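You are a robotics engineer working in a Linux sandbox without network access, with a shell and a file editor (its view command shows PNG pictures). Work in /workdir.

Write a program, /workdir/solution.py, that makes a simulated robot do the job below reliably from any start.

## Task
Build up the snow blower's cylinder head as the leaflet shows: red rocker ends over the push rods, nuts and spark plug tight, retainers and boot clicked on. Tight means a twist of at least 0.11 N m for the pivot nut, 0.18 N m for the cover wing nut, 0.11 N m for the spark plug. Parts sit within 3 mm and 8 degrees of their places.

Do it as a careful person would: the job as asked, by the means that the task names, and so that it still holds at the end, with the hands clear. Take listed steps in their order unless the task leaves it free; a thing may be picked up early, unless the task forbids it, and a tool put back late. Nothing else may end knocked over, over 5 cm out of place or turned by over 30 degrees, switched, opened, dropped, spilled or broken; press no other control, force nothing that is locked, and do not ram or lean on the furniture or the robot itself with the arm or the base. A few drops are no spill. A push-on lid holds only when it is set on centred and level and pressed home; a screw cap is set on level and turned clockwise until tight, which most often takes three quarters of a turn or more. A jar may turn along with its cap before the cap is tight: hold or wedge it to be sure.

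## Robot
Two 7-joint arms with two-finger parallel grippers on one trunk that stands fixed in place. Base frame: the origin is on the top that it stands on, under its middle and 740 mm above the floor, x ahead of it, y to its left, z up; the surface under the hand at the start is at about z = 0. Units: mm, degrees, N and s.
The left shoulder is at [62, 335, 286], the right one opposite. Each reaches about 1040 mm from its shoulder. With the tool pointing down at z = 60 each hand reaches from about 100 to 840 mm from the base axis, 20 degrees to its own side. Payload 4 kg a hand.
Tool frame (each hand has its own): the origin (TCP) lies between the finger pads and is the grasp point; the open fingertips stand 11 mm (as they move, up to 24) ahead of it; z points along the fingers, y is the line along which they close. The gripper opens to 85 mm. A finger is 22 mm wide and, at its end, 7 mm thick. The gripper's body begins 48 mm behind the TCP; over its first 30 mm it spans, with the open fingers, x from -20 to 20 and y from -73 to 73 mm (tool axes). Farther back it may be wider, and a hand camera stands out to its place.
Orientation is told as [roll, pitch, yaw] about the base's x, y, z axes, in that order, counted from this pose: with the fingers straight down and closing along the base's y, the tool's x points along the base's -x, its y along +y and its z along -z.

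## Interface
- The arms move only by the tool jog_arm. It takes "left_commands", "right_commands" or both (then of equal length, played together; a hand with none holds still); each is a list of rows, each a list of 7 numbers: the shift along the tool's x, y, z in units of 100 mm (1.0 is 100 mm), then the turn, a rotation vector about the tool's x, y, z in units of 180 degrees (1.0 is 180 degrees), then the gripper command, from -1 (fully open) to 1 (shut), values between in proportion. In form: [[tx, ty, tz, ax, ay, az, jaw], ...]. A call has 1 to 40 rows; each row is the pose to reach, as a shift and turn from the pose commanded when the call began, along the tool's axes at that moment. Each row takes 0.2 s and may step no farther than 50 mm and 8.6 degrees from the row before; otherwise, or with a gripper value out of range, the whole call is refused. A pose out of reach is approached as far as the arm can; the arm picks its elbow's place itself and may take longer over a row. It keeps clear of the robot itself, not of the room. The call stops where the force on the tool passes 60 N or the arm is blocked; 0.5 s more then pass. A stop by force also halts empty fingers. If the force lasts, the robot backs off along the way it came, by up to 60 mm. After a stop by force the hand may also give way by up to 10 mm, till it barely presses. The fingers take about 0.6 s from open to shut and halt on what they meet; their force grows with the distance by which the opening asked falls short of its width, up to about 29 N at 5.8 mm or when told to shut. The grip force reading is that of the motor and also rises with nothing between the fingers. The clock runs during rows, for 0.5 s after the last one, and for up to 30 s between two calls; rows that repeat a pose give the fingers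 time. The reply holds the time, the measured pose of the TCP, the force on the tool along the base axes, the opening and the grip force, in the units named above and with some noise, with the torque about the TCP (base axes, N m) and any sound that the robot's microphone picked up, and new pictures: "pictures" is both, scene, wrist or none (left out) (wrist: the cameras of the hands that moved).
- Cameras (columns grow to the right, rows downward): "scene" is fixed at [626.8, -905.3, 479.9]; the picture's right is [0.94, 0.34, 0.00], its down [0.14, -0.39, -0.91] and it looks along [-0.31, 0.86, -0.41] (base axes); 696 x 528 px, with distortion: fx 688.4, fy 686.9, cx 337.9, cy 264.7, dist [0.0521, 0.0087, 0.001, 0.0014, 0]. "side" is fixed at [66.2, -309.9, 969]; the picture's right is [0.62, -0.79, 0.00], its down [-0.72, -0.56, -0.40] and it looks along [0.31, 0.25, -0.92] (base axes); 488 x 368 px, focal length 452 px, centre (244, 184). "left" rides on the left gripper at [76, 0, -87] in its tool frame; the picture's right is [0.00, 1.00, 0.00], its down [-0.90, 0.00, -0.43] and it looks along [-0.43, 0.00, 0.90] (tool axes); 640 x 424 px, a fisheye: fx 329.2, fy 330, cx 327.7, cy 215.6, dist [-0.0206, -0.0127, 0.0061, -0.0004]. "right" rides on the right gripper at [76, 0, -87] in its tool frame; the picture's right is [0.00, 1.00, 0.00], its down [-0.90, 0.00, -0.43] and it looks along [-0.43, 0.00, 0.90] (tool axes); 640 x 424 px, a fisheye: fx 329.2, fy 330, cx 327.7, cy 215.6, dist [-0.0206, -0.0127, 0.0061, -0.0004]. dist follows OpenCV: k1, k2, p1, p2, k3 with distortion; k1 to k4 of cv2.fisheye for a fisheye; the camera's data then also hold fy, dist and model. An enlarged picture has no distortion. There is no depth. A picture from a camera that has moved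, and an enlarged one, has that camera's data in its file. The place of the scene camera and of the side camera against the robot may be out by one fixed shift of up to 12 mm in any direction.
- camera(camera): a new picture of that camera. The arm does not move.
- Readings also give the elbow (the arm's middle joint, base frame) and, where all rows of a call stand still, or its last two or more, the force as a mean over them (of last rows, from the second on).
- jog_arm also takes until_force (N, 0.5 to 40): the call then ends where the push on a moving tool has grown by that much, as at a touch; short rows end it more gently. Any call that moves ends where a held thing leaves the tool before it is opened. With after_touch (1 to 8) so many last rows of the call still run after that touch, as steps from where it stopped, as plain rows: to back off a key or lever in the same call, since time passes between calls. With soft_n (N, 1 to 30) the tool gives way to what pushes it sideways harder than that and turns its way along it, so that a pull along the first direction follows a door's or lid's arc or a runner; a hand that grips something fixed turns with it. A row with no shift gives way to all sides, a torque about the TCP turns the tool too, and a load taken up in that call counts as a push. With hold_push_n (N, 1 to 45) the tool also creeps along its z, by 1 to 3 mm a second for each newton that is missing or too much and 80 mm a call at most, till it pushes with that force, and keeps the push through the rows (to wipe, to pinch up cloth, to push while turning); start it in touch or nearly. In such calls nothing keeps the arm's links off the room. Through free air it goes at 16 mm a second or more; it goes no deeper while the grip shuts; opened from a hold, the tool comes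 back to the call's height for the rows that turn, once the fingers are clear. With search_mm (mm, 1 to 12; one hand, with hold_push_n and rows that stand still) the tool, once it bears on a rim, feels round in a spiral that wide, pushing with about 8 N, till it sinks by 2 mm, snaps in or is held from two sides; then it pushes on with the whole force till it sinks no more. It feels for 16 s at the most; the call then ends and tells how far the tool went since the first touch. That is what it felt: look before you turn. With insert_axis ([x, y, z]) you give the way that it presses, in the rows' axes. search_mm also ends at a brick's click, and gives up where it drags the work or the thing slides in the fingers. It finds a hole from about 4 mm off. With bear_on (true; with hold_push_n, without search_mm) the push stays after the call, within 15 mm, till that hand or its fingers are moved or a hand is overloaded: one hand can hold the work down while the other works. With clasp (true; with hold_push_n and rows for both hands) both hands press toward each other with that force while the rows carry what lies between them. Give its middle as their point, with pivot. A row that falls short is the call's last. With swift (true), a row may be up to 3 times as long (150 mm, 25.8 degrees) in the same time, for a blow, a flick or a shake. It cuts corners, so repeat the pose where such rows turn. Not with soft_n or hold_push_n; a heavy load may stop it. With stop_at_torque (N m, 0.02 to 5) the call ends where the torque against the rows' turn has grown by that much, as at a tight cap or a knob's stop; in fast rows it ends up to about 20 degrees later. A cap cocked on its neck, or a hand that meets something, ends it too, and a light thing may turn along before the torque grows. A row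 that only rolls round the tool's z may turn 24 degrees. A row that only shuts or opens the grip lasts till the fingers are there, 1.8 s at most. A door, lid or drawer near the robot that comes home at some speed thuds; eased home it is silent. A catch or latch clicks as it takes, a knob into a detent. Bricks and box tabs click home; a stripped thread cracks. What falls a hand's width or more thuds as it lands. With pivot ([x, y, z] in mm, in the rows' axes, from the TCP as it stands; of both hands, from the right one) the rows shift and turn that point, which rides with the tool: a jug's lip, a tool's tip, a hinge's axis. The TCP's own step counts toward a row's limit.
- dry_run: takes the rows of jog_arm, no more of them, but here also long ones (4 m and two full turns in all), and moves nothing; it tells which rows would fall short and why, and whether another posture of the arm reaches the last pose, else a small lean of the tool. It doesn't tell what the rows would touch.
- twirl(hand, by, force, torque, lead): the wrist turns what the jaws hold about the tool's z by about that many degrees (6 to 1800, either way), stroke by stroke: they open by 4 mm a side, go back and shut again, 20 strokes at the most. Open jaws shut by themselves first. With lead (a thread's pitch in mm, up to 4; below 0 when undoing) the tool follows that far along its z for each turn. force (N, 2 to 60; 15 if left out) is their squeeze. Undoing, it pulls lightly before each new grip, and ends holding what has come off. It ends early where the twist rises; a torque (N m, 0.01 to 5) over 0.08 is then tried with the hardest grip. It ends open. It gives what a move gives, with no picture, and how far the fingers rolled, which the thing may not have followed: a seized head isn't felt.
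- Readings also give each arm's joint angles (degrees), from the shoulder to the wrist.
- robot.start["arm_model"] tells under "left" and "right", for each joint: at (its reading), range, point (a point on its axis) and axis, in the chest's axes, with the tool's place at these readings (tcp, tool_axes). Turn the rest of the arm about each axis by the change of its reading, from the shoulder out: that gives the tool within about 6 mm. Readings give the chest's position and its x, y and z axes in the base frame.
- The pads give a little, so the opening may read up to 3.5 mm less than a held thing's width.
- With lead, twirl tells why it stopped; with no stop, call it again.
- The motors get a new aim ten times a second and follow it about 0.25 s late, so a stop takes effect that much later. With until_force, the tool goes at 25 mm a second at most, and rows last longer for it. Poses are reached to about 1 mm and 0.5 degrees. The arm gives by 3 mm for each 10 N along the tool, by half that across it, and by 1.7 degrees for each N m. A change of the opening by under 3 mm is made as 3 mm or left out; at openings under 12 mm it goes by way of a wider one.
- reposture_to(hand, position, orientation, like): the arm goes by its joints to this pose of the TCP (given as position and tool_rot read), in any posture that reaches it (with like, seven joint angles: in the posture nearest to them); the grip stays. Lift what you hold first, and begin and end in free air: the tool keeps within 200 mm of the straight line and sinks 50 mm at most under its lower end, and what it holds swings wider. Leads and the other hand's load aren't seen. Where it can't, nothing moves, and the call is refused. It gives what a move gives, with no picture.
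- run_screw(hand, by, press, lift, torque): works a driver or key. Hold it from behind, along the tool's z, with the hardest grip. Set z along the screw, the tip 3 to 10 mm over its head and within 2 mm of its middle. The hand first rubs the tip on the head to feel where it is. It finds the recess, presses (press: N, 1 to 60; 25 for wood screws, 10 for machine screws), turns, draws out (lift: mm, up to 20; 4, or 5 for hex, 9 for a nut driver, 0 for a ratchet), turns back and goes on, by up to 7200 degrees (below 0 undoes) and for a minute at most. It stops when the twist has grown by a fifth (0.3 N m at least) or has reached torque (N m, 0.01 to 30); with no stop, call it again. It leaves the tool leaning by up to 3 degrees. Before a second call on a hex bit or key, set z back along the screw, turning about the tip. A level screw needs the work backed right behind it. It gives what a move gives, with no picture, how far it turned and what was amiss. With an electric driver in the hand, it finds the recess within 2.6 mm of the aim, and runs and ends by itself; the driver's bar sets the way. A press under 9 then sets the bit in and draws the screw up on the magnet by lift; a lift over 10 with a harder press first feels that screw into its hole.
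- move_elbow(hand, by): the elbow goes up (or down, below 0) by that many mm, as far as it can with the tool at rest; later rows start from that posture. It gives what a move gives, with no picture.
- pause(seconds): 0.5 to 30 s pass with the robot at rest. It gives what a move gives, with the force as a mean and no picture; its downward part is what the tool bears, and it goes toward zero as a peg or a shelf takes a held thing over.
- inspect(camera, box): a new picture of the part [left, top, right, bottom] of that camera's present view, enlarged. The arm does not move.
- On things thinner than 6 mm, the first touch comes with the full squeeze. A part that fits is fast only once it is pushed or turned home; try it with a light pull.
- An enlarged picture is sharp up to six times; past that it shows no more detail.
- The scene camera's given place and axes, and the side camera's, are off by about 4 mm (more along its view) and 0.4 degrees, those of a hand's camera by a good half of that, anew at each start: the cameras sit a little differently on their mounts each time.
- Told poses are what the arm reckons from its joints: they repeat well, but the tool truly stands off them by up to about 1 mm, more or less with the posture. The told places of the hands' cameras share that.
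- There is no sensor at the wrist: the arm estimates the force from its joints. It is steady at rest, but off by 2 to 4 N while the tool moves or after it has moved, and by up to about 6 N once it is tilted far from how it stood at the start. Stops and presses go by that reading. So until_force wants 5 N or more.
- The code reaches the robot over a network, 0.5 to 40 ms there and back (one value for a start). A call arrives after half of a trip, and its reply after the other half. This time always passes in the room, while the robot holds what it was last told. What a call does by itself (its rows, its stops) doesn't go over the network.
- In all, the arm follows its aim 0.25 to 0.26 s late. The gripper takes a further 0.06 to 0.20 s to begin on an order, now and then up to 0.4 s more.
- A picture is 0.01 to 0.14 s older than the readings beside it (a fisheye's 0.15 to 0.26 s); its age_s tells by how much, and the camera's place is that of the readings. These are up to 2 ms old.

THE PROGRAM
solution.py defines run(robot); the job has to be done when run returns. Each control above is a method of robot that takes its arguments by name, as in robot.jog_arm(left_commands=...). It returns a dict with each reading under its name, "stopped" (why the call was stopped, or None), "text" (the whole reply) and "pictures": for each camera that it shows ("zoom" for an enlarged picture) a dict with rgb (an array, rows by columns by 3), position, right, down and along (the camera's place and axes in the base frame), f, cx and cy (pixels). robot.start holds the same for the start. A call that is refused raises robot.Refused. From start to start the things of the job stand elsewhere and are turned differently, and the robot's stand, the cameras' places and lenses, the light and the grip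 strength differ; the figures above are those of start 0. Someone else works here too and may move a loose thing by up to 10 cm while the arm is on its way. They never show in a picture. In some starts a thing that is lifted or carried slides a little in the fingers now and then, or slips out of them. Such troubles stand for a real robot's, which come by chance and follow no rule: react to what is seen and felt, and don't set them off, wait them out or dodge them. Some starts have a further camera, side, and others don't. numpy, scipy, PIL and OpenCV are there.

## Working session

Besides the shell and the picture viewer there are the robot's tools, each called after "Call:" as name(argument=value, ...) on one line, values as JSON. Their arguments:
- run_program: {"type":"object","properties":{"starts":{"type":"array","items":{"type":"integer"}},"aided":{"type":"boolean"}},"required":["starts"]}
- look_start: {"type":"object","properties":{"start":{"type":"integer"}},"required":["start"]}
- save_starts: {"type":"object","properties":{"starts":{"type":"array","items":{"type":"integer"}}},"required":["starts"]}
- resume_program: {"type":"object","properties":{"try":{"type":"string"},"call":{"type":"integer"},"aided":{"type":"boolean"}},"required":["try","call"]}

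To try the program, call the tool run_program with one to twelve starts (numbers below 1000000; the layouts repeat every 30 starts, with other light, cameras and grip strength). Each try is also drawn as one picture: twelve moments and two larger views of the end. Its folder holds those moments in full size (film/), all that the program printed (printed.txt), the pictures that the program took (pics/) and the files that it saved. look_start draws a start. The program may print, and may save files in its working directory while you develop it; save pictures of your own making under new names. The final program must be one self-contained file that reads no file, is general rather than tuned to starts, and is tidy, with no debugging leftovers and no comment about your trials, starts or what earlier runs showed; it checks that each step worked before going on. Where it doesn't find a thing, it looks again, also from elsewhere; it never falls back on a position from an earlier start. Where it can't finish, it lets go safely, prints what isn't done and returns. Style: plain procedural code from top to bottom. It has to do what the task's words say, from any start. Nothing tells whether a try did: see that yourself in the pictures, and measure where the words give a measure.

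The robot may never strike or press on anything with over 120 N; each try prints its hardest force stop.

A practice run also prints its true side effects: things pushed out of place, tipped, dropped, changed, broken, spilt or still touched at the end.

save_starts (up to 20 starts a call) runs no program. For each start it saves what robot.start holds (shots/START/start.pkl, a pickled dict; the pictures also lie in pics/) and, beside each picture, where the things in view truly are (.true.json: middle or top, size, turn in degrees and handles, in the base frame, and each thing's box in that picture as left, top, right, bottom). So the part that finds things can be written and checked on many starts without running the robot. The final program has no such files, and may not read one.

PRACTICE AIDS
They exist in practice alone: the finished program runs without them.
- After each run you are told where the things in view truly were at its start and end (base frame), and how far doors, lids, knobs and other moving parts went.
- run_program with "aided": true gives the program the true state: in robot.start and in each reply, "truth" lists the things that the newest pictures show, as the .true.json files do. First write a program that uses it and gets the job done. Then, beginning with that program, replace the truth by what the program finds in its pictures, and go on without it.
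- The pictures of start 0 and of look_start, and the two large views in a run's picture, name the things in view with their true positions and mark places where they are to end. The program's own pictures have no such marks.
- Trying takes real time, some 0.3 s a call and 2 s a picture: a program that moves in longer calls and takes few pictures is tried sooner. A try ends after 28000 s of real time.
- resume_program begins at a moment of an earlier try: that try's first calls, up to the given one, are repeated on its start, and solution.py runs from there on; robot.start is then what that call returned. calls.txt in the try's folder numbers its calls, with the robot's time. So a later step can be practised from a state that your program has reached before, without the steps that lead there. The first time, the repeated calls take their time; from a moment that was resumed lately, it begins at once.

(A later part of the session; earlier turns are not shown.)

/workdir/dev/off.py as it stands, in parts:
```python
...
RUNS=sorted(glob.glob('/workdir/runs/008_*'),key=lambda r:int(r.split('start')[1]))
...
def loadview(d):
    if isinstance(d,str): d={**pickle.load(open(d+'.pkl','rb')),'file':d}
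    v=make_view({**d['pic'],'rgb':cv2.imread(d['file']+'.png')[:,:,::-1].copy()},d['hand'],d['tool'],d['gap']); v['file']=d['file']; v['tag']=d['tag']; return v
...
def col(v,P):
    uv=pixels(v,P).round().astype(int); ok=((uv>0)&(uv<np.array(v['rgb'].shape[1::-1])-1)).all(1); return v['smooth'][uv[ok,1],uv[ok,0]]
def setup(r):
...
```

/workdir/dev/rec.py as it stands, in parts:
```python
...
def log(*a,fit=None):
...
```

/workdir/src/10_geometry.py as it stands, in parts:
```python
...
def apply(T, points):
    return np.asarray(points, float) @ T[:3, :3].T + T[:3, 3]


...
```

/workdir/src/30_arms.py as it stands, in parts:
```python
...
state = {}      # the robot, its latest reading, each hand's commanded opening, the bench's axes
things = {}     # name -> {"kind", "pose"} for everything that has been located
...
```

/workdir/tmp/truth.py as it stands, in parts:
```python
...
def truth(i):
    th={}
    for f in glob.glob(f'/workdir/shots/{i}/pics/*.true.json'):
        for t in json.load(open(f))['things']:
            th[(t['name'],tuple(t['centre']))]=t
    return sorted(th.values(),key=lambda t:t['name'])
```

```bash
cd /workdir; cat dev/rec.py dev/off.py dev/mk.sh dev/x7.py dev/x6.py; cat tmp/lg.sh tmp/truth.py
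```

```text
# ---- development only
import pickle, time
DBG={'n':0,'t0':time.time(),'tag':''}
_make_view=make_view
def make_view(picture,hand,tool,gap):
    v=_make_view(picture,hand,tool,gap); DBG['n']+=1; v['id']=DBG['n']
    name='v%03d'%DBG['n']; cv2.imwrite(name+'.png',picture['rgb'][:,:,::-1])
    pickle.dump(dict(pic={k:x for k,x in picture.items() if k!='rgb'},hand=hand,tool=tool,gap=gap,tag=DBG['tag'],grip=state.get('grip'),held=dict(state['held']),gain=state.get('gain'),mount=dict(state['mount']),clock=state['reading'].get('clock'),
        things={k:{a:b for a,b in t.items() if a!='views'} for k,t in things.items()},bench=state.get('bench'),truth=state['reading'].get('truth')),open(name+'.pkl','wb'))
    return v
LOG=open('log.txt','w',buffering=1)
def log(*a,fit=None):
    print(*a,file=LOG)
    if fit:
        kind,T,views,covers=fit
        for v in views:
            im=v['rgb'][:,:,::-1].copy(); sh=SHAPES[kind]
            for p in pixels(v,apply(T,sh['points'][outline(sh,T,v,covers)])): cv2.circle(im,tuple(np.round(p*8).astype(int).tolist()),9,(0,255,0),-1,cv2.LINE_AA,3)
            cv2.imwrite('o%03d.jpg'%v['id'],im)
            d=pickle.load(open('v%03d.pkl'%v['id'],'rb')); d['fit']=(kind,T); pickle.dump(d,open('v%03d.pkl'%v['id'],'wb'))
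np.set_printoptions(precision=2,suppress=True,linewidth=220)
_control=control
def control(name,**kw):
    DBG['calls']=DBG.get('calls',0)+1
    try: r=_control(name,**kw)
    except Exception as e:
        log('#%d'%DBG['calls'],name,'REFUSED',e); raise
    h=kw.get('hand') or kw.get('camera') or ('left' if 'left_commands' in kw else 'right' if 'right_commands' in kw else state['hand'])
    ex=[l for l in r['text'].split('\n') if not l.startswith(('clock','left_','right_','chest ','stops so far','hardest press')) and 'times; it has' not in l and 'joints allow a turn' not in l]
    opt={k:(len(v) if k.endswith('commands') else v) for k,v in kw.items() if k not in('hand','camera','box')}
    if name=='inspect': log('#%d'%DBG['calls'],'inspect -> v%03d'%(DBG['n']+1),DBG['tag'])
    elif h+'_position' in r: log('#%d'%DBG['calls'],name,h,opt,'t',r['clock'],'p',r[h+'_position'],'r',r[h+'_tool_rot'],'F',r[h+'_contact_force'],'T',r[h+'_torque'],'g',r[h+'_finger_gap'],r[h+'_grasp_force'],'q',[round(x) for x in r[h+'_joint angles']],[e.replace('the force on the tool changed by as much as was asked; the commanded pose now lies on the row\'s line, as far along as the tool got','TOUCH') for e in ex] or '')
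    else: log('#%d'%DBG['calls'],name,ex)
    return r
KIND={'valve spring':'spring','spring retainer':'retainer','push rod':'rod','rocker arm':'rocker','pivot nut':'nut','valve cover':'cover','cover wing nut':'wing nut','spark plug':'plug','plug boot':'boot'}
def world_from_truth(truth):
    rods=sorted([np.array(t['centre']) for t in truth if t['name']=='push rod'],key=lambda p:-p[1]); u=unit((rods[1]-rods[0])*[1,1,0]); s=np.cross(Z,u)
    B=pose(np.column_stack([u,s,Z]),(rods[0]+rods[1])/2*[1,1,0]-60*s); state['bench']=B
    things['small board']=dict(kind='small board',pose=B); things['large board']=dict(kind='large board',pose=shifted(B,480*u))
    things['leaflet']=dict(kind='leaflet',pose=shifted(B,390*u+120*s))
    for t in truth:
        if t['name']=='cylinder head': things['head']=dict(kind='head',pose=upright(*t['centre'][:2],0,t['yaw']))
        if t['name'] in KIND:
            k=KIND[t['name']]; n=k+(' 2' if k+' 1' in things else ' 1'); things[n]=dict(kind=k,pose=upright(*t['centre'],t['yaw']),tilt=t['tilt'])
import base64, zlib
def checkpoint(tag):
    S={k:v for k,v in state.items() if k not in('robot','reading','lens')}
    S['lens']={h:{**{k:x for k,x in state['lens'][h].items() if k!='rgb'},'shape':state['lens'][h]['rgb'].shape} for h in HANDS}
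    Th={k:{a:b for a,b in t.items() if a!='views'} for k,t in things.items()}
    pickle.dump((S,Th,DBG['calls'],DBG['n']),open('cp_%s.pkl'%tag,'wb')); log('CHECKPOINT',tag,DBG['calls'])
def restore(robot):
    S,Th,DBG['calls'],DBG['n']=pickle.loads(zlib.decompress(base64.b64decode(CP)))
    for h in HANDS: S['lens'][h]['rgb']=np.zeros(S['lens'][h].pop('shape'),np.uint8)
    state.clear(); state.update(S); things.clear(); things.update(Th); state.update(robot=robot,reading=robot.start)
def colour_gain(views):
    g=np.array([(x,y,0) for x in np.linspace(-1,1,30) for y in np.linspace(-1,1,30)])
    c=np.concatenate([sampled(v['smooth'],v,apply(things['head']['pose'],g*[80,55,0]+[0,0,52])[None])[0] for v in views]); c=c[(c.max(1)<240)&(c.max(1)>5)]
    return 155/np.median(c,0)
def aided_setup(robot):
    begin(robot); h='right'; state['gain']={}
    th=min(TRUTH.values(),key=lambda T:sum(min(norm(np.array(a['centre'])-b['centre']) for b in T) for a in robot.start['truth']))
    world_from_truth(th)
    for t in th:
        if t['name']=='parts board': things['large board']['pose']=upright(*t['centre'][:2],0,t['yaw'])
    things['leaflet']['pose']=state['bench']@pose(None,(390,150,0))
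    park('right')
    T=tool_pose('left'); s=apply(inv(state['bench']),T[:3,3])[1]
    glide('left',shifted(T,-state['bench'][:3,1]*max(0,s-120)))
    H=things['head']['pose'][:3,3]+60*Z
    for h in HANDS:
        activate(h); DBG['tag']='calib'
        C=viewpoints(h,H,280,(-10,0,14,28),['head'])
        V=[look_from(h,T,H,115) for T in sorted(pick_viewpoints(h,H,C,4,40),key=lambda T:roll_of(h,T))]
        things['head']['pose']=calibrate(h,things['head']['pose'],V); state['gain'][h]=colour_gain([aligned(v) for v in V]); log(h,state['mount'][h],things['head']['pose'][:3,3])
    DBG['tag']=''
def fetch(name,place):
    kind=things[name]['kind']
    for i in range(4):
        p=things[name]['pose'][:3,3]
        h='left' if norm((p-shoulder('right'))[:2])>430 and p[0]<260 else 'right'
        activate(h); examine(h,name); t0=time.time()
        plan=plan_move(name,seats_of(kind,place),[h,other(h)]); log('PLAN',name,plan['hand'],plan['moves'],plan['grasp']['pose'][:3].ravel(),plan['pick']['room'],plan['place']['room'],round(time.time()-t0,1))
        activate(plan['hand']); pick_up(name,plan)
        if plan['place']['seated']: return plan
        set_down(name,plan)
"""offline: the solution's code with recorded views"""
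import sys,glob,pickle,os,time; sys.path.insert(0,'/workdir/tmp')
from mont import mont
for _f in sorted(glob.glob('/workdir/src/*.py')): exec(compile(open(_f).read(),_f,'exec'))
np.set_printoptions(precision=2,suppress=True,linewidth=200)
RUNS=sorted(glob.glob('/workdir/runs/008_*'),key=lambda r:int(r.split('start')[1]))
def metas(run):
    out=[]
    for f in sorted(glob.glob(run+'/v*.pkl')):
        d=pickle.load(open(f,'rb')); d['file']=f[:-4]; out.append(d)
    return out
def reset(): state['mount']={h:np.zeros(6) for h in HANDS}
reset()
def loadview(d):
    if isinstance(d,str): d={**pickle.load(open(d+'.pkl','rb')),'file':d}
    v=make_view({**d['pic'],'rgb':cv2.imread(d['file']+'.png')[:,:,::-1].copy()},d['hand'],d['tool'],d['gap']); v['file']=d['file']; v['tag']=d['tag']; return v
def overlay(items,v,k=1,covers=(),crop=None):
    im=cv2.resize(v['rgb'][:,:,::-1],None,fx=k,fy=k,interpolation=cv2.INTER_CUBIC)
    for j,(sh,T) in enumerate(items):
        if isinstance(sh,str): sh=SHAPES[sh]
        for p in pixels(v,apply(T,sh['points'][outline(sh,T,v,covers)])): cv2.circle(im,tuple(np.round(((p+.5)*k-.5)*8).astype(int).tolist()),7,(0,255,0),-1,cv2.LINE_AA,3)
    if crop: m=im.shape[0]//2; c=int(m*crop); im=im[m-c:m+c,im.shape[1]//2-c:im.shape[1]//2+c]
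    return im

KIND={'valve spring':'spring','spring retainer':'retainer','push rod':'rod','rocker arm':'rocker','pivot nut':'nut','valve cover':'cover','cover wing nut':'wing nut','spark plug':'plug','plug boot':'boot'}
def col(v,P):
    uv=pixels(v,P).round().astype(int); ok=((uv>0)&(uv<np.array(v['rgb'].shape[1::-1])-1)).all(1); return v['smooth'][uv[ok,1],uv[ok,0]]
def setup(r):
    cal=pickle.load(open('/workdir/dev/cal.pkl','rb')); M=metas(r); th=[d for d in M if d['tag']=='calib'][0]['things']
    things.clear(); things.update({k:dict(t) for k,t in th.items() if 'tilt' not in t}); state['gain']={}
    things['head']['pose']=cal[r,'right'][1]
    g=np.array([(x,y,0) for x in np.linspace(-1,1,30) for y in np.linspace(-1,1,30)])
    for h in HANDS:
        state['mount'][h]=cal[r,h][0]
        c=np.concatenate([col(loadview(d),apply(cal[r,h][1],g*[80,55,0]+[0,0,52])) for d in M if d['hand']==h and d['tag']=='calib']); c=c[c.max(1)<240]
        state['gain'][h]=155/np.median(c,0)
    return M,{k:t for k,t in th.items() if 'tilt' in t}
#!/bin/bash
# mk.sh exp.py [checkpoint.pkl]
cd /workdir
cat src/[1-7]*.py dev/rec.py dev/truthdata.py $1 > solution.py
if [ -n "$2" ]; then python3 - "$2" >> solution.py <<'P'
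import sys,base64,zlib,pickle
b=open(sys.argv[1],'rb').read(); print('CP=%r'%base64.b64encode(zlib.compress(b))); print('call',pickle.loads(b)[2],file=sys.stderr)
P
fi
python3 -m py_compile solution.py
def over(h,x,y,z,gap,roll=0):
    p=apply(things['head']['pose'],(x,y,z+fingertip(gap))); return rolled(h,p,-Z,roll)
def zof(h,name):
    th=things[name]; v=snap(h,th['pose'][:3,3],35); cv=fingers_in(v)+covers_in([v])
    T=refine(SHAPES[th['kind']],th['pose'],[v],firmness_of((.3,.3,3,.3,.3,10)),(24,10,5),cv); th['pose']=T
    log('Z',apply(inv(things['head']['pose']),T[:3,3]),yaw_of(T),fit=(th['kind'],T,[v],cv))
def run(robot):
    restore(robot); h='right'
    if 'seat' in things['plug 1']:
        name='wing nut 1'; W=things[name]['pose']; T=over(h,*CENTRE_STUD,DECK+78.6+2.5,16); T=min([pose(turn(Z*(yaw_of(W)+k))@np.diag([-1.,1,-1]),T[:3,3]) for k in (0,180)],key=lambda T:abs(roll_of(h,T)-75))
        for i in range(16):
            tw=stroke(h,T,0,180,48,12,stop_at_torque=0.3); y=yaw_of(inv(T)@tool_pose(h))%360
            if i%2 or abs(y-180)>10: zof(h,name)
            if abs(y-180)>10: break
        look_at_head(h,things['head']['pose'][:3,3]+50*Z)
        for i in range(3):
            tw=stroke(h,T,y,y+8,48,2); y=yaw_of(inv(T)@tool_pose(h))%360; zof(h,name); look_at_head(h,things['head']['pose'][:3,3]+50*Z)
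    else:
        name='plug 1'; T=over(h,66,0,BOSS_TOP+22,12)
        for i in range(5): stroke(h,T,-30+i,-10+i,20,10)
        set_opening(h,32); zof(h,name); W=things[name]['pose']
        T=over(h,66,0,BOSS_TOP+3.5,20); T=min([pose(turn(Z*(yaw_of(W)+k))@np.diag([-1.,1,-1]),T[:3,3]) for k in range(30,390,60)],key=lambda T:abs(roll_of(h,T)))
        follow(h,sweep(h,tool_pose(h),shifted(T,Z*18))); glide(h,T,5,1,until_force=8); zof(h,name)
        for e in (0,2,4,6,9,12,20):
            stroke(h,T,0,e+.01,32,2); zof(h,name); look_at_head(h,things['head']['pose'][:3,3]+50*Z)
    glide(h,shifted(tool_pose(h),Z*50))
def over(h,x,y,z,gap,roll=0):
    p=apply(things['head']['pose'],(x,y,z+fingertip(gap))); return rolled(h,p,-Z,roll)
def zof(h,name):
    th=things[name]; v=snap(h,th['pose'][:3,3],35); cv=fingers_in(v)+covers_in([v])
    T=refine(SHAPES[th['kind']],th['pose'],[v],firmness_of((.3,.3,3,.3,.3,10)),(24,10,5),cv); th['pose']=T
    log('Z',apply(inv(things['head']['pose']),T[:3,3]),yaw_of(T),fit=(th['kind'],T,[v],cv))
def run(robot):
    aided_setup(robot); checkpoint('cal')
    for kind,place in STEPS[10:]:
      try:
        name=kind+' 1'; DBG['tag']=name
        plan=fetch(name,place); h=plan['hand']
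        seat=bring_over(name,plan); checkpoint('over_'+name.replace(' ',''))
        lower_in(h,seat,{'plug':-8,'cover':0,'wing nut':-8,'boot':-8}[kind])
        snap(h,held_pose(h)[:3,3],45); checkpoint('landed_'+name.replace(' ',''))
        if kind=='boot':
            let_go(h,28,45); zof(h,name); checkpoint('boot_on')
            top=apply(inv(things['head']['pose']),things[name]['pose'][:3,3])[2]+20
            state['opening'][h]=0; glide(h,over(h,66,0,top+5,0,roll_of(h,tool_pose(h))),10,1)
            for i in range(14):
                glide(h,shifted(tool_pose(h),-Z*2),1,2); log('PUSH',apply(inv(things['head']['pose']),apply(tool_pose(h),(0,0,fingertip(0))))[2],tool_force(h))
                if tool_force(h)[2]>28: break
            glide(h,shifted(tool_pose(h),Z*40),5); zof(h,name); break
        let_go(h,48 if kind=='wing nut' else plan['place']['opening'],14 if kind!='cover' else 40)
        if kind=='plug':
            zof(h,name); checkpoint('plug_in')
            T=over(h,66,0,BOSS_TOP+22,12); state['opening'][h]=20; follow(h,sweep(h,tool_pose(h),T)); 
            for i in range(16):
                tw=stroke(h,T,-90,90,20)
                if i%2: zof(h,name)
            checkpoint('plug_down')
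            glide(h,shifted(tool_pose(h),Z*50))
        if kind=='wing nut':
            zof(h,name); checkpoint('wing_on')
            W=things[name]['pose']; T=over(h,*CENTRE_STUD,DECK+78.6+2.5,16); T=min([pose(turn(Z*(yaw_of(W)+k))@np.diag([-1.,1,-1]),T[:3,3]) for k in (0,180)],key=lambda T:abs(roll_of(h,T)-75))
            if roll_of(h,T)>-10: log('roll',roll_of(h,T))
            sgn=1; follow(h,sweep(h,tool_pose(h),T))
            for i in range(4):
                tw=stroke(h,T,0,180,48,12,stop_at_torque=0.3); zof(h,name)
                if state['reading'] and abs(wrap(yaw_of(inv(T)@tool_pose(h))-180))>10: break
            checkpoint('wing_part')
            glide(h,shifted(tool_pose(h),Z*50))
        things[name]['seat']=inv(things['head']['pose'])@things[name]['pose']
        checkpoint('done_'+name.replace(' ',''))
      except Trouble as e:
        log('TROUBLE',e); print(e); h=state['hand']; state['held'][h]=None; set_opening(h,40); glide(h,shifted(tool_pose(h),Z*60))
    print('real',round(time.time()-DBG['t0']),'cpu',round(time.process_time()))
#!/bin/bash
# compact log: only notes and calls with remarks
grep -v "inspect -> " $1/log.txt | awk '!/^#/ || /\[\x27/' | sed -E "s/ q \[[^]]*\]//; s/ T \[[^]]*\]//; s/ r \[[^]]*\]//" | cut -c1-${2:-230}
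import json,glob
def truth(i):
    th={}
    for f in glob.glob(f'/workdir/shots/{i}/pics/*.true.json'):
        for t in json.load(open(f))['things']:
            th[(t['name'],tuple(t['centre']))]=t
    return sorted(th.values(),key=lambda t:t['name'])
```

View /workdir/start0/pics/000_scene.png

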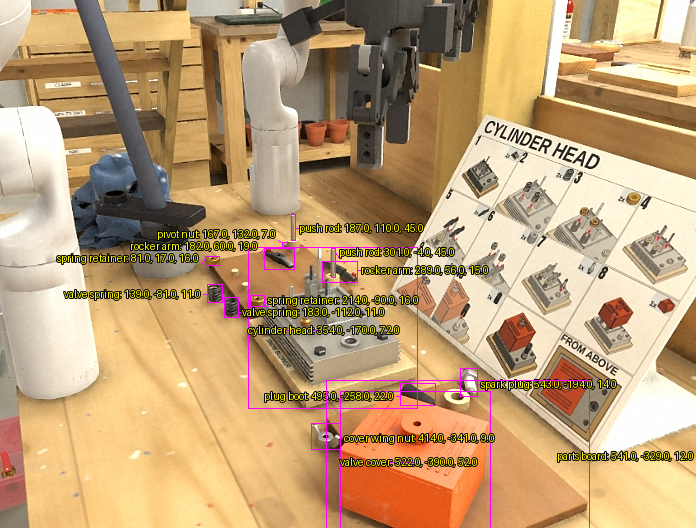

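```bash
cd /workdir; ls runs | tr '\n' ' '; ls runs/008_start0 | tr '\n' ' '; cat dev/collect.py; cat dev/t_close.py dev/t_plan.py; ls shots; ls tmp | head -100 | tr '\n' ' '
```

```text
003_start0 004_start0 005_start21 005_start26 005_start5 005_start6 006_start0 007_start17 007_start21 008_start0 008_start1 008_start10 008_start14 008_start17 008_start20 008_start22 008_start23 008_start4 008_start5 008_start6 008_start8 009_start16 009_start18 009_start9 010_start16 010_start9 011_start16 012_start16 012_start18 013_start16 014_start16 015_start16 016_start16 016_start25 016_start7 017_start7 018_start7 calls.txt film film.png fish.pkl log.txt pics printed.txt solution.py truth.pkl v001.pkl v001.png v002.pkl v002.png v003.pkl v003.png v004.pkl v004.png v005.pkl v005.png v006.pkl v006.png v007.pkl v007.png v008.pkl v008.png v009.pkl v009.png v010.pkl v010.png v011.pkl v011.png v012.pkl v012.png v013.pkl v013.png v014.pkl v014.png v015.pkl v015.png v016.pkl v016.png v017.pkl v017.png v018.pkl v018.png v019.pkl v019.png v020.pkl v020.png v021.pkl v021.png v022.pkl v022.png v023.pkl v023.png v024.pkl v024.png v025.pkl v025.png v026.pkl v026.png v027.pkl v027.png v028.pkl v028.png v029.pkl v029.png v030.pkl v030.png v031.pkl v031.png v032.pkl v032.png v033.pkl v033.png v034.pkl v034.png v035.pkl v035.png v036.pkl v036.png v037.pkl v037.png v038.pkl v038.png v039.pkl v039.png v040.pkl v040.png v041.pkl v041.png v042.pkl v042.png v043.pkl v043.png v044.pkl v044.png v045.pkl v045.png v046.pkl v046.png def run(robot):
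    begin(robot); h='right'
    DBG['tag']='lookout'
    y=min(-250,tool_pose('left')[1,3]-300)
    R=turn(Z*215)@turn(Y*-6)@np.diag([-1.,1,-1]); T=pose(R,(330,y,490))
    follow(h,sweep(h,state['aim'][h],T)+[T]*2)
    for P in ((230,50,0),(380,-190,0),(500,-420,0)): snap(h,np.array(P,float),420)
    r=control('camera',camera='right'); pickle.dump(dict(pic=r['pictures']['right'],tool=tool_pose(h)),open('fish.pkl','wb'))
    truth=TRUTH
    th=min(truth.values(),key=lambda T:sum(min(norm(np.array(a['centre'])-b['centre']) for b in T) for a in robot.start['truth']))
    world_from_truth(th); pickle.dump(th,open('truth.pkl','wb'))
    park('right')
    T=state['aim']['left']; s=apply(inv(state['bench']),T[:3,3])[1]
    glide('left',shifted(T,-state['bench'][:3,1]*max(0,s-120)))
    H=things['head']['pose'][:3,3]+60*Z
    for h in HANDS:
      try:
        activate(h); DBG['tag']='calib'
        C=viewpoints(h,H,280,(-10,0,14,28),['head']); log(len(C))
        for T in sorted(pick_viewpoints(h,H,C,4,40),key=lambda T:roll_of(h,T)): look_from(h,T,H,115)
        for z in (['small board'] if h=='left' else ['small board','large board']):
            DBG['tag']='zone '+z; P=things[z]['pose'][:3,3]+10*Z
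            C=viewpoints(h,P,430,(0,14,28,40),['cover 1']); log(len(C))
            for T in pick_viewpoints(h,P,C,2 if z=='small board' else 3,25): look_from(h,T,P,215)
        for n,t in sorted(things.items(),key=lambda a:a[1]['pose'][1,3]*(-1 if h=='right' else 1)):
            P=t['pose'][:3,3]
            if 'tilt' not in t or t.get('done'): continue
            if h=='left' and (norm((P-shoulder('right'))[:2])>330 or P[0]>300): continue
            DBG['tag']='close '+n
            C=viewpoints(h,P,260 if t['kind']=='cover' else 190,(-12,0,14,28),[n]); log(n,len(C))
            try:
                for T in pick_viewpoints(h,P,C,2,35): look_from(h,T,P,{'cover':90,'rocker':50,'plug':45,'rod':45}.get(t['kind'],35))
                t['done']=len(C)>1
            except Trouble as e: log('TROUBLE',e); print(e)
      except Trouble as e: log('TROUBLE2',e); print(e)
    print('real',round(time.time()-DBG['t0']),'cpu',round(time.process_time()),'views',DBG['n'],[n for n,t in things.items() if 'tilt' in t and not t.get('done')])
from off import *
out={}; DZ=[]; runs=RUNS[int(sys.argv[1])::2]
for r in runs:
    M,parts=setup(r); line=''
    for n,t in parts.items():
        V=[loadview(d) for d in M if d['tag']=='close '+n][-2:]; k=t['kind']
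        if len(V)<2: continue
        if k!='cover' and 'cover 1' in parts and (r,'cover 1') in out: things['cover 1']=dict(kind='cover',pose=out[r,'cover 1'][1])
        K=[unclaimed(v) for v in V]; t0=time.time()
        if k=='rod': s,T=fitted(k,pose(None,t['pose'][:3,3]),V,K,[])
        else:
            R=identify((t['pose'][:3,3]*[1,1,0]+[2,-2,12],SHAPES[k]['radius']/2+8),[k],V,K)
            if not R: line+=' %s NONE;'%n; continue
            s,_,T=R[0]
        if t['tilt']==0 and k in('retainer','rocker','wing nut','rod'): DZ.append((V[0]['hand']=='right',refine(SHAPES[k],T,V,firmness_of([3,3,3,.1,.1,3]),(8,4))[2,3]-T[2,3]))
        out[r,n]=(s,T,[v['file'] for v in V]); e=norm(T[:3,3]-t['pose'][:3,3]); a=angle(T[:3,2],Z)
        da=abs(a-t['tilt']) if k in('boot','plug','rocker','wing nut','cover','nut') else min(abs(a-t['tilt']),abs(180-a-t['tilt']))
        line+=' %s %.2f%s;'%(n[:3],s,' !e%s tilt %.0f/%d'%((T[:3,3]-t['pose'][:3,3]).round(1),a,t['tilt']) if e>2 or da>5 else '')
    print(r[-3:],line,flush=True)
pickle.dump(out,open('close%s.pkl'%sys.argv[1],'wb'))
DZ=np.array(DZ); print([(DZ[DZ[:,0]==h,1].mean().round(2),DZ[DZ[:,0]==h,1].std().round(2)) for h in(0,1)])
from off import *
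out={**pickle.load(open('close0.pkl','rb')),**pickle.load(open('close1.pkl','rb'))}
def fake(r):
    M,parts=setup(r); d=M[-1]; state['bench']=d['bench']; state['held']={h:None for h in HANDS}
    for n,t in parts.items(): things[n]=dict(kind=t['kind'],pose=out[r,n][1] if (r,n) in out else t['pose'])
    from truth import truth
    for t in truth(int(r.split('start')[1])):
        if t['name']=='parts board' and t['size'][0]==220: things['large board']['pose']=upright(*t['centre'][:2],0,t['yaw'])
        if t['name']=='leaflet': things['leaflet']['pose']=upright(*t['centre'][:2],0,t['yaw'])@pose(None,(0,-96,0))
    if not any(t['name']=='leaflet' for t in truth(int(r.split('start')[1]))): things['leaflet']['pose']=state['bench']@pose(None,(390,160,0))
    state['reading']={h+'_elbow':shoulder(h)+421*Z for h in HANDS}; state['aim']={h:rolled(h,shoulder(h)+500*state['bench'][:3,0]+610*Z,state['bench'][:3,0],0) for h in HANDS}
os.chdir('/workdir')
for r in RUNS[int(sys.argv[1])::2]:
    fake(r); line=''; cnt={}
    for kind,place in STEPS:
        cnt[kind]=cnt.get(kind,0)+1; n='%s %d'%(kind,cnt[kind]); t0=time.time(); hands=['right','left']; s=''
        for k in range(4):
            p=plan_move(n,seats_of(kind,place),hands)
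            if not p: s+='NONE'; break
            s+='%s%d/%.0f'%(p['hand'][0],angle((things[n]['pose']@p['grasp']['pose'])[:3,2],-Z),p['pick']['room'])+('' if p['place']['seated'] else '>')
            if p['place']['seated']: break
            things[n]['pose']=p['place']['settled']; hands=[p['hand'],other(p['hand'])]
        things[n]['pose']=things['head']['pose']@pose(None,place)
        line+=' %s %s%s;'%(n[:3],s,' (%.0fs)'%(time.time()-t0) if time.time()-t0>4 else '')
    print(r[-3:],line,flush=True)
0
1
10
11
12
13
14
15
16
17
18
19
2
20
21
22
23
24
25
26
27
28
29
3
4
5
6
7
8
9
lg.sh log.txt m.png m1.png m2.png mont.py sc0.png sc10.png sc20.png truth.py 
```

```bash
cd /workdir; python3 tmp/mont.py tmp/m.png 3 0.8 runs/008_start{0,17,4}/v00{1,2,3}.png; python3 -c "
import cv2;print(cv2.imread('/workdir/runs/008_start0/v001.png').shape, cv2.imread('/workdir/tmp/m.png').shape)"; cat tmp/mont.py
```

```text
(640, 640, 3) (1536, 1536, 3)
import sys, cv2, numpy as np
def mont(files, out, cols=3, scale=1.0, labels=None):
    ims=[cv2.imread(f) if isinstance(f,str) else f for f in files]
    ims=[cv2.resize(i,None,fx=scale,fy=scale,interpolation=cv2.INTER_AREA if scale<1 else cv2.INTER_CUBIC) if scale!=1 else i.copy() for i in ims]
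    h=max(i.shape[0] for i in ims); w=max(i.shape[1] for i in ims)
    rows=(len(ims)+cols-1)//cols
    M=np.zeros((rows*h,cols*w,3),np.uint8)
    for k,i in enumerate(ims):
        if labels: cv2.putText(i,str(labels[k]),(4,16),0,0.55,(0,0,0),3); cv2.putText(i,str(labels[k]),(4,16),0,0.55,(0,255,255),1)
        M[(k//cols)*h:(k//cols)*h+i.shape[0],(k%cols)*w:(k%cols)*w+i.shape[1]]=i
    cv2.imwrite(out,M)
if __name__=='__main__':
    import os
    mont(sys.argv[4:],sys.argv[1],int(sys.argv[2]),float(sys.argv[3]),[os.path.basename(f)[:-4] for f in sys.argv[4:]])
```

View /workdir/tmp/m.png

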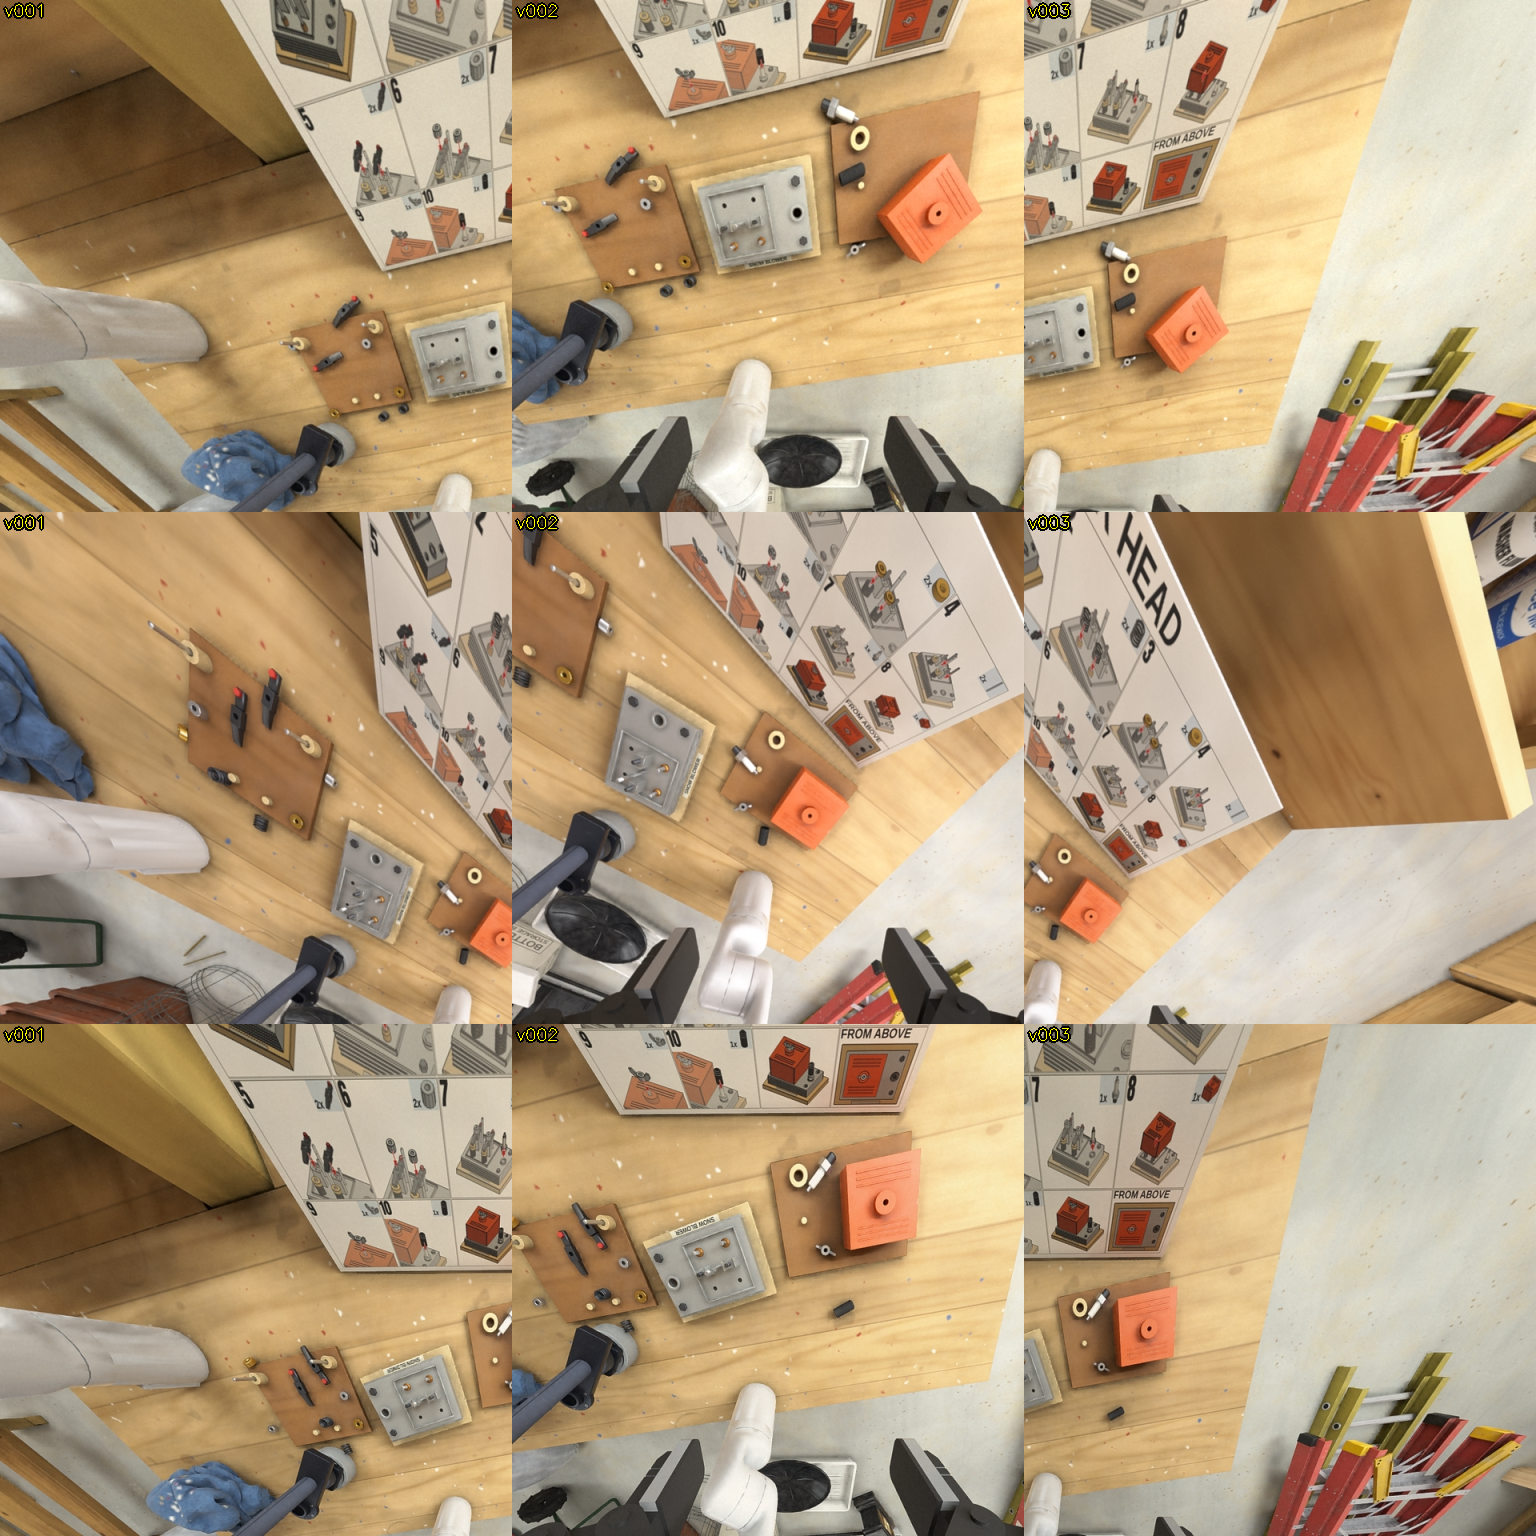

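```bash
cd /workdir/dev; export OMP_NUM_THREADS=1; cat > t_col.py <<'E'
from off import *
from truth import truth
ims=[]
for r in RUNS:
    M,parts=setup(r); B=M[-1]['bench']
    V=[loadview(d) for d in M if d['tag']=='lookout']
    g=np.array([(x,y,0) for x in np.arange(150,560,10.) for y in np.arange(-450,300,10.)])
    bench=np.median(np.concatenate([col(v,g) for v in V]),0)
    u=np.array([(x,y,0) for x in np.linspace(-1,1,30) for y in np.linspace(-1,1,30)])
    deck=np.median(np.concatenate([col(v,apply(things['head']['pose'],u*[80,55,0]+[0,0,52])) for v in V]),0)
    brd=np.median(np.concatenate([col(v,apply(B,u*[90,75,0]+[0,0,12])) for v in V]),0)
    lb=np.median(np.concatenate([col(v,apply(B,u*[90,75,0]+[480,0,12])) for v in V]),0)
    pap=np.percentile(np.concatenate([col(v,apply(B,u*[150,10,0]+[390,200,80])) for v in V]),70,0)
    f=lambda c:(np.round(c[1]),np.round(100*np.log(c[0]/c[1])),np.round(100*np.log(c[1]/c[2])))
    G=155/deck
    print(r[-3:],'bench',np.array(f(bench*G)),'small',np.array(f(brd*G)),'large',np.array(f(lb*G)),'paper',np.array(f(pap*G)),'gain',G,state['gain']['right'])
E
python3 t_col.py; python3 - <<'E'
import sys; sys.path.insert(0,'/workdir/tmp')
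from truth import truth
import numpy as np
for i in range(30):
    T=truth(i); print(i,[(t['name'][:7],[round(c) for c in t['centre'][:2]],round(t['yaw']),t['size'][0]) for t in T if t['name'] in('cylinder head','leaflet','parts board')], sorted({t['name'] for t in T}-{'valve spring','spring retainer','push rod','rocker arm','pivot nut','valve cover','cover wing nut','spark plug','plug boot','cylinder head','leaflet','parts board'}))
E
```

```text
rt0 bench [147.  16.  31.] small [108.  31.  41.] large [125.  33.  36.] paper [187.   4.   4.] gain [0.88 0.9  0.97] [0.89 0.92 1.01]
rt1 bench [144.  16.  32.] small [107.  33.  40.] large [124.  30.  37.] paper [190.   4.   4.] gain [1.07 1.08 1.11] [1.01 1.04 1.08]
rt4 bench [160.  16.  28.] small [110.  31.  40.] large [116.  33.  37.] paper [189.   3.   4.] gain [0.99 1.01 1.08] [0.99 1.01 1.08]
rt5 bench [149.  16.  33.] small [102.  33.  42.] large [110.  33.  38.] paper [185.   5.   4.] gain [0.96 1.03 1.19] [0.95 1.02 1.19]
rt6 bench [139.  17.  29.] small [114.  31.  38.] large [114.  33.  35.] paper [201.   4.   4.] gain [1.02 1.07 1.12] [0.96 1.01 1.06]
rt8 bench [159.  17.  32.] small [101.  34.  45.] large [118.  32.  41.] paper [195.   4.   4.] gain [1.74 1.73 1.78] [1.76 1.75 1.81]
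t10 bench [164.  17.  30.] small [107.  33.  40.] large [128.  33.  38.] paper [229.   1.   2.] gain [1.19 1.25 1.32] [1.09 1.15 1.21]
t14 bench [156.  20.  30.] small [104.  32.  38.] large [131.  32.  36.] paper [229.   1.   1.] gain [1.05 1.09 1.14] [1.02 1.06 1.11]
t17 bench [163.  19.  28.] small [115.  32.  40.] large [128.  35.  42.] paper [195.   3.   3.] gain [1.05 1.09 1.14] [0.93 0.98 1.02]
t20 bench [143.  14.  32.] small [103.  32.  41.] large [108.  34.  34.] paper [195.   3.   4.] gain [1.05 1.06 1.09] [1.12 1.14 1.19]
t22 bench [133.  16.  32.] small [104.  32.  40.] large [103.  35.  36.] paper [192.   3.   3.] gain [0.97 1.   1.05] [1.01 1.05 1.1 ]
t23 bench [148.  16.  30.] small [103.  32.  38.] large [111.  35.  35.] paper [188.   4.   4.] gain [0.91 0.91 0.92] [0.89 0.89 0.91]
0 [('cylinde', [354, -170], -45, 200.0), ('parts b', [541, -329], -45, 220.0)] []
1 [('cylinde', [358, -238], -49, 200.0), ('leaflet', [637, -139], -45, 420.0)] []
2 [('cylinde', [441, -149], -135, 200.0), ('parts b', [202, 11], -45, 200.0)] []
3 [('cylinde', [398, -135], -151, 200.0), ('parts b', [541, -329], -45, 220.0)] []
4 [('cylinde', [268, -112], 142, 200.0), ('leaflet', [575, -21], -55, 420.0)] []
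5 [('cylinde', [354, -170], -45, 200.0), ('leaflet', [675, -109], -50, 420.0)] []
6 [('cylinde', [331, -349], -115, 200.0), ('parts b', [541, -470], -45, 220.0)] []
7 [('cylinde', [353, -203], -129, 200.0), ('parts b', [541, -329], -45, 220.0)] []
8 [('cylinde', [317, -76], -109, 200.0), ('parts b', [496, -267], -52, 220.0)] []
9 [('cylinde', [336, -183], -46, 200.0), ('parts b', [541, -329], -45, 220.0)] []
10 [('cylinde', [303, -58], 40, 200.0), ('leaflet', [550, 11], -46, 420.0)] []
11 [('cylinde', [400, -129], 138, 200.0), ('leaflet', [672, -76], -41, 420.0)] []
12 [('cylinde', [368, -151], 64, 200.0), ('leaflet', [641, -58], -47, 420.0)] []
13 [('cylinde', [283, -99], -45, 200.0), ('leaflet', [559, -23], -39, 420.0)] []
14 [('cylinde', [267, -99], -41, 200.0), ('parts b', [470, -258], -45, 220.0)] []
15 [('cylinde', [368, -225], 118, 200.0), ('leaflet', [636, -124], -38, 420.0)] []
16 [('cylinde', [284, -211], -137, 200.0), ('parts b', [541, -329], -45, 220.0)] []
17 [('cylinde', [210, -31], 5, 200.0), ('leaflet', [533, -158], -97, 420.0)] []
18 [('cylinde', [396, -263], 137, 200.0), ('parts b', [553, -479], -49, 220.0)] []
19 [('cylinde', [361, -231], -44, 200.0), ('parts b', [541, -400], -45, 220.0)] []
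20 [('cylinde', [383, -220], -148, 200.0), ('parts b', [539, -418], -51, 220.0)] []
21 [('cylinde', [375, -116], -121, 200.0), ('parts b', [541, -329], -45, 220.0)] []
22 [('cylinde', [385, -305], 29, 200.0), ('parts b', [541, -470], -45, 220.0)] []
23 [('cylinde', [354, -170], -45, 200.0), ('parts b', [541, -329], -45, 220.0)] []
24 [('cylinde', [270, -110], -150, 200.0), ('leaflet', [607, -34], -40, 420.0)] []
25 [('cylinde', [397, -124], -129, 200.0), ('parts b', [541, -329], -45, 220.0)] []
26 [('cylinde', [358, -173], 39, 200.0), ('parts b', [542, -323], -46, 220.0)] []
27 [('cylinde', [387, -136], -127, 200.0), ('leaflet', [669, -78], -45, 420.0)] []
28 [('cylinde', [357, -257], -42, 200.0), ('leaflet', [622, -124], -41, 420.0)] []
29 [('cylinde', [354, -170], -45, 200.0), ('leaflet', [651, -88], -47, 420.0)] []
```

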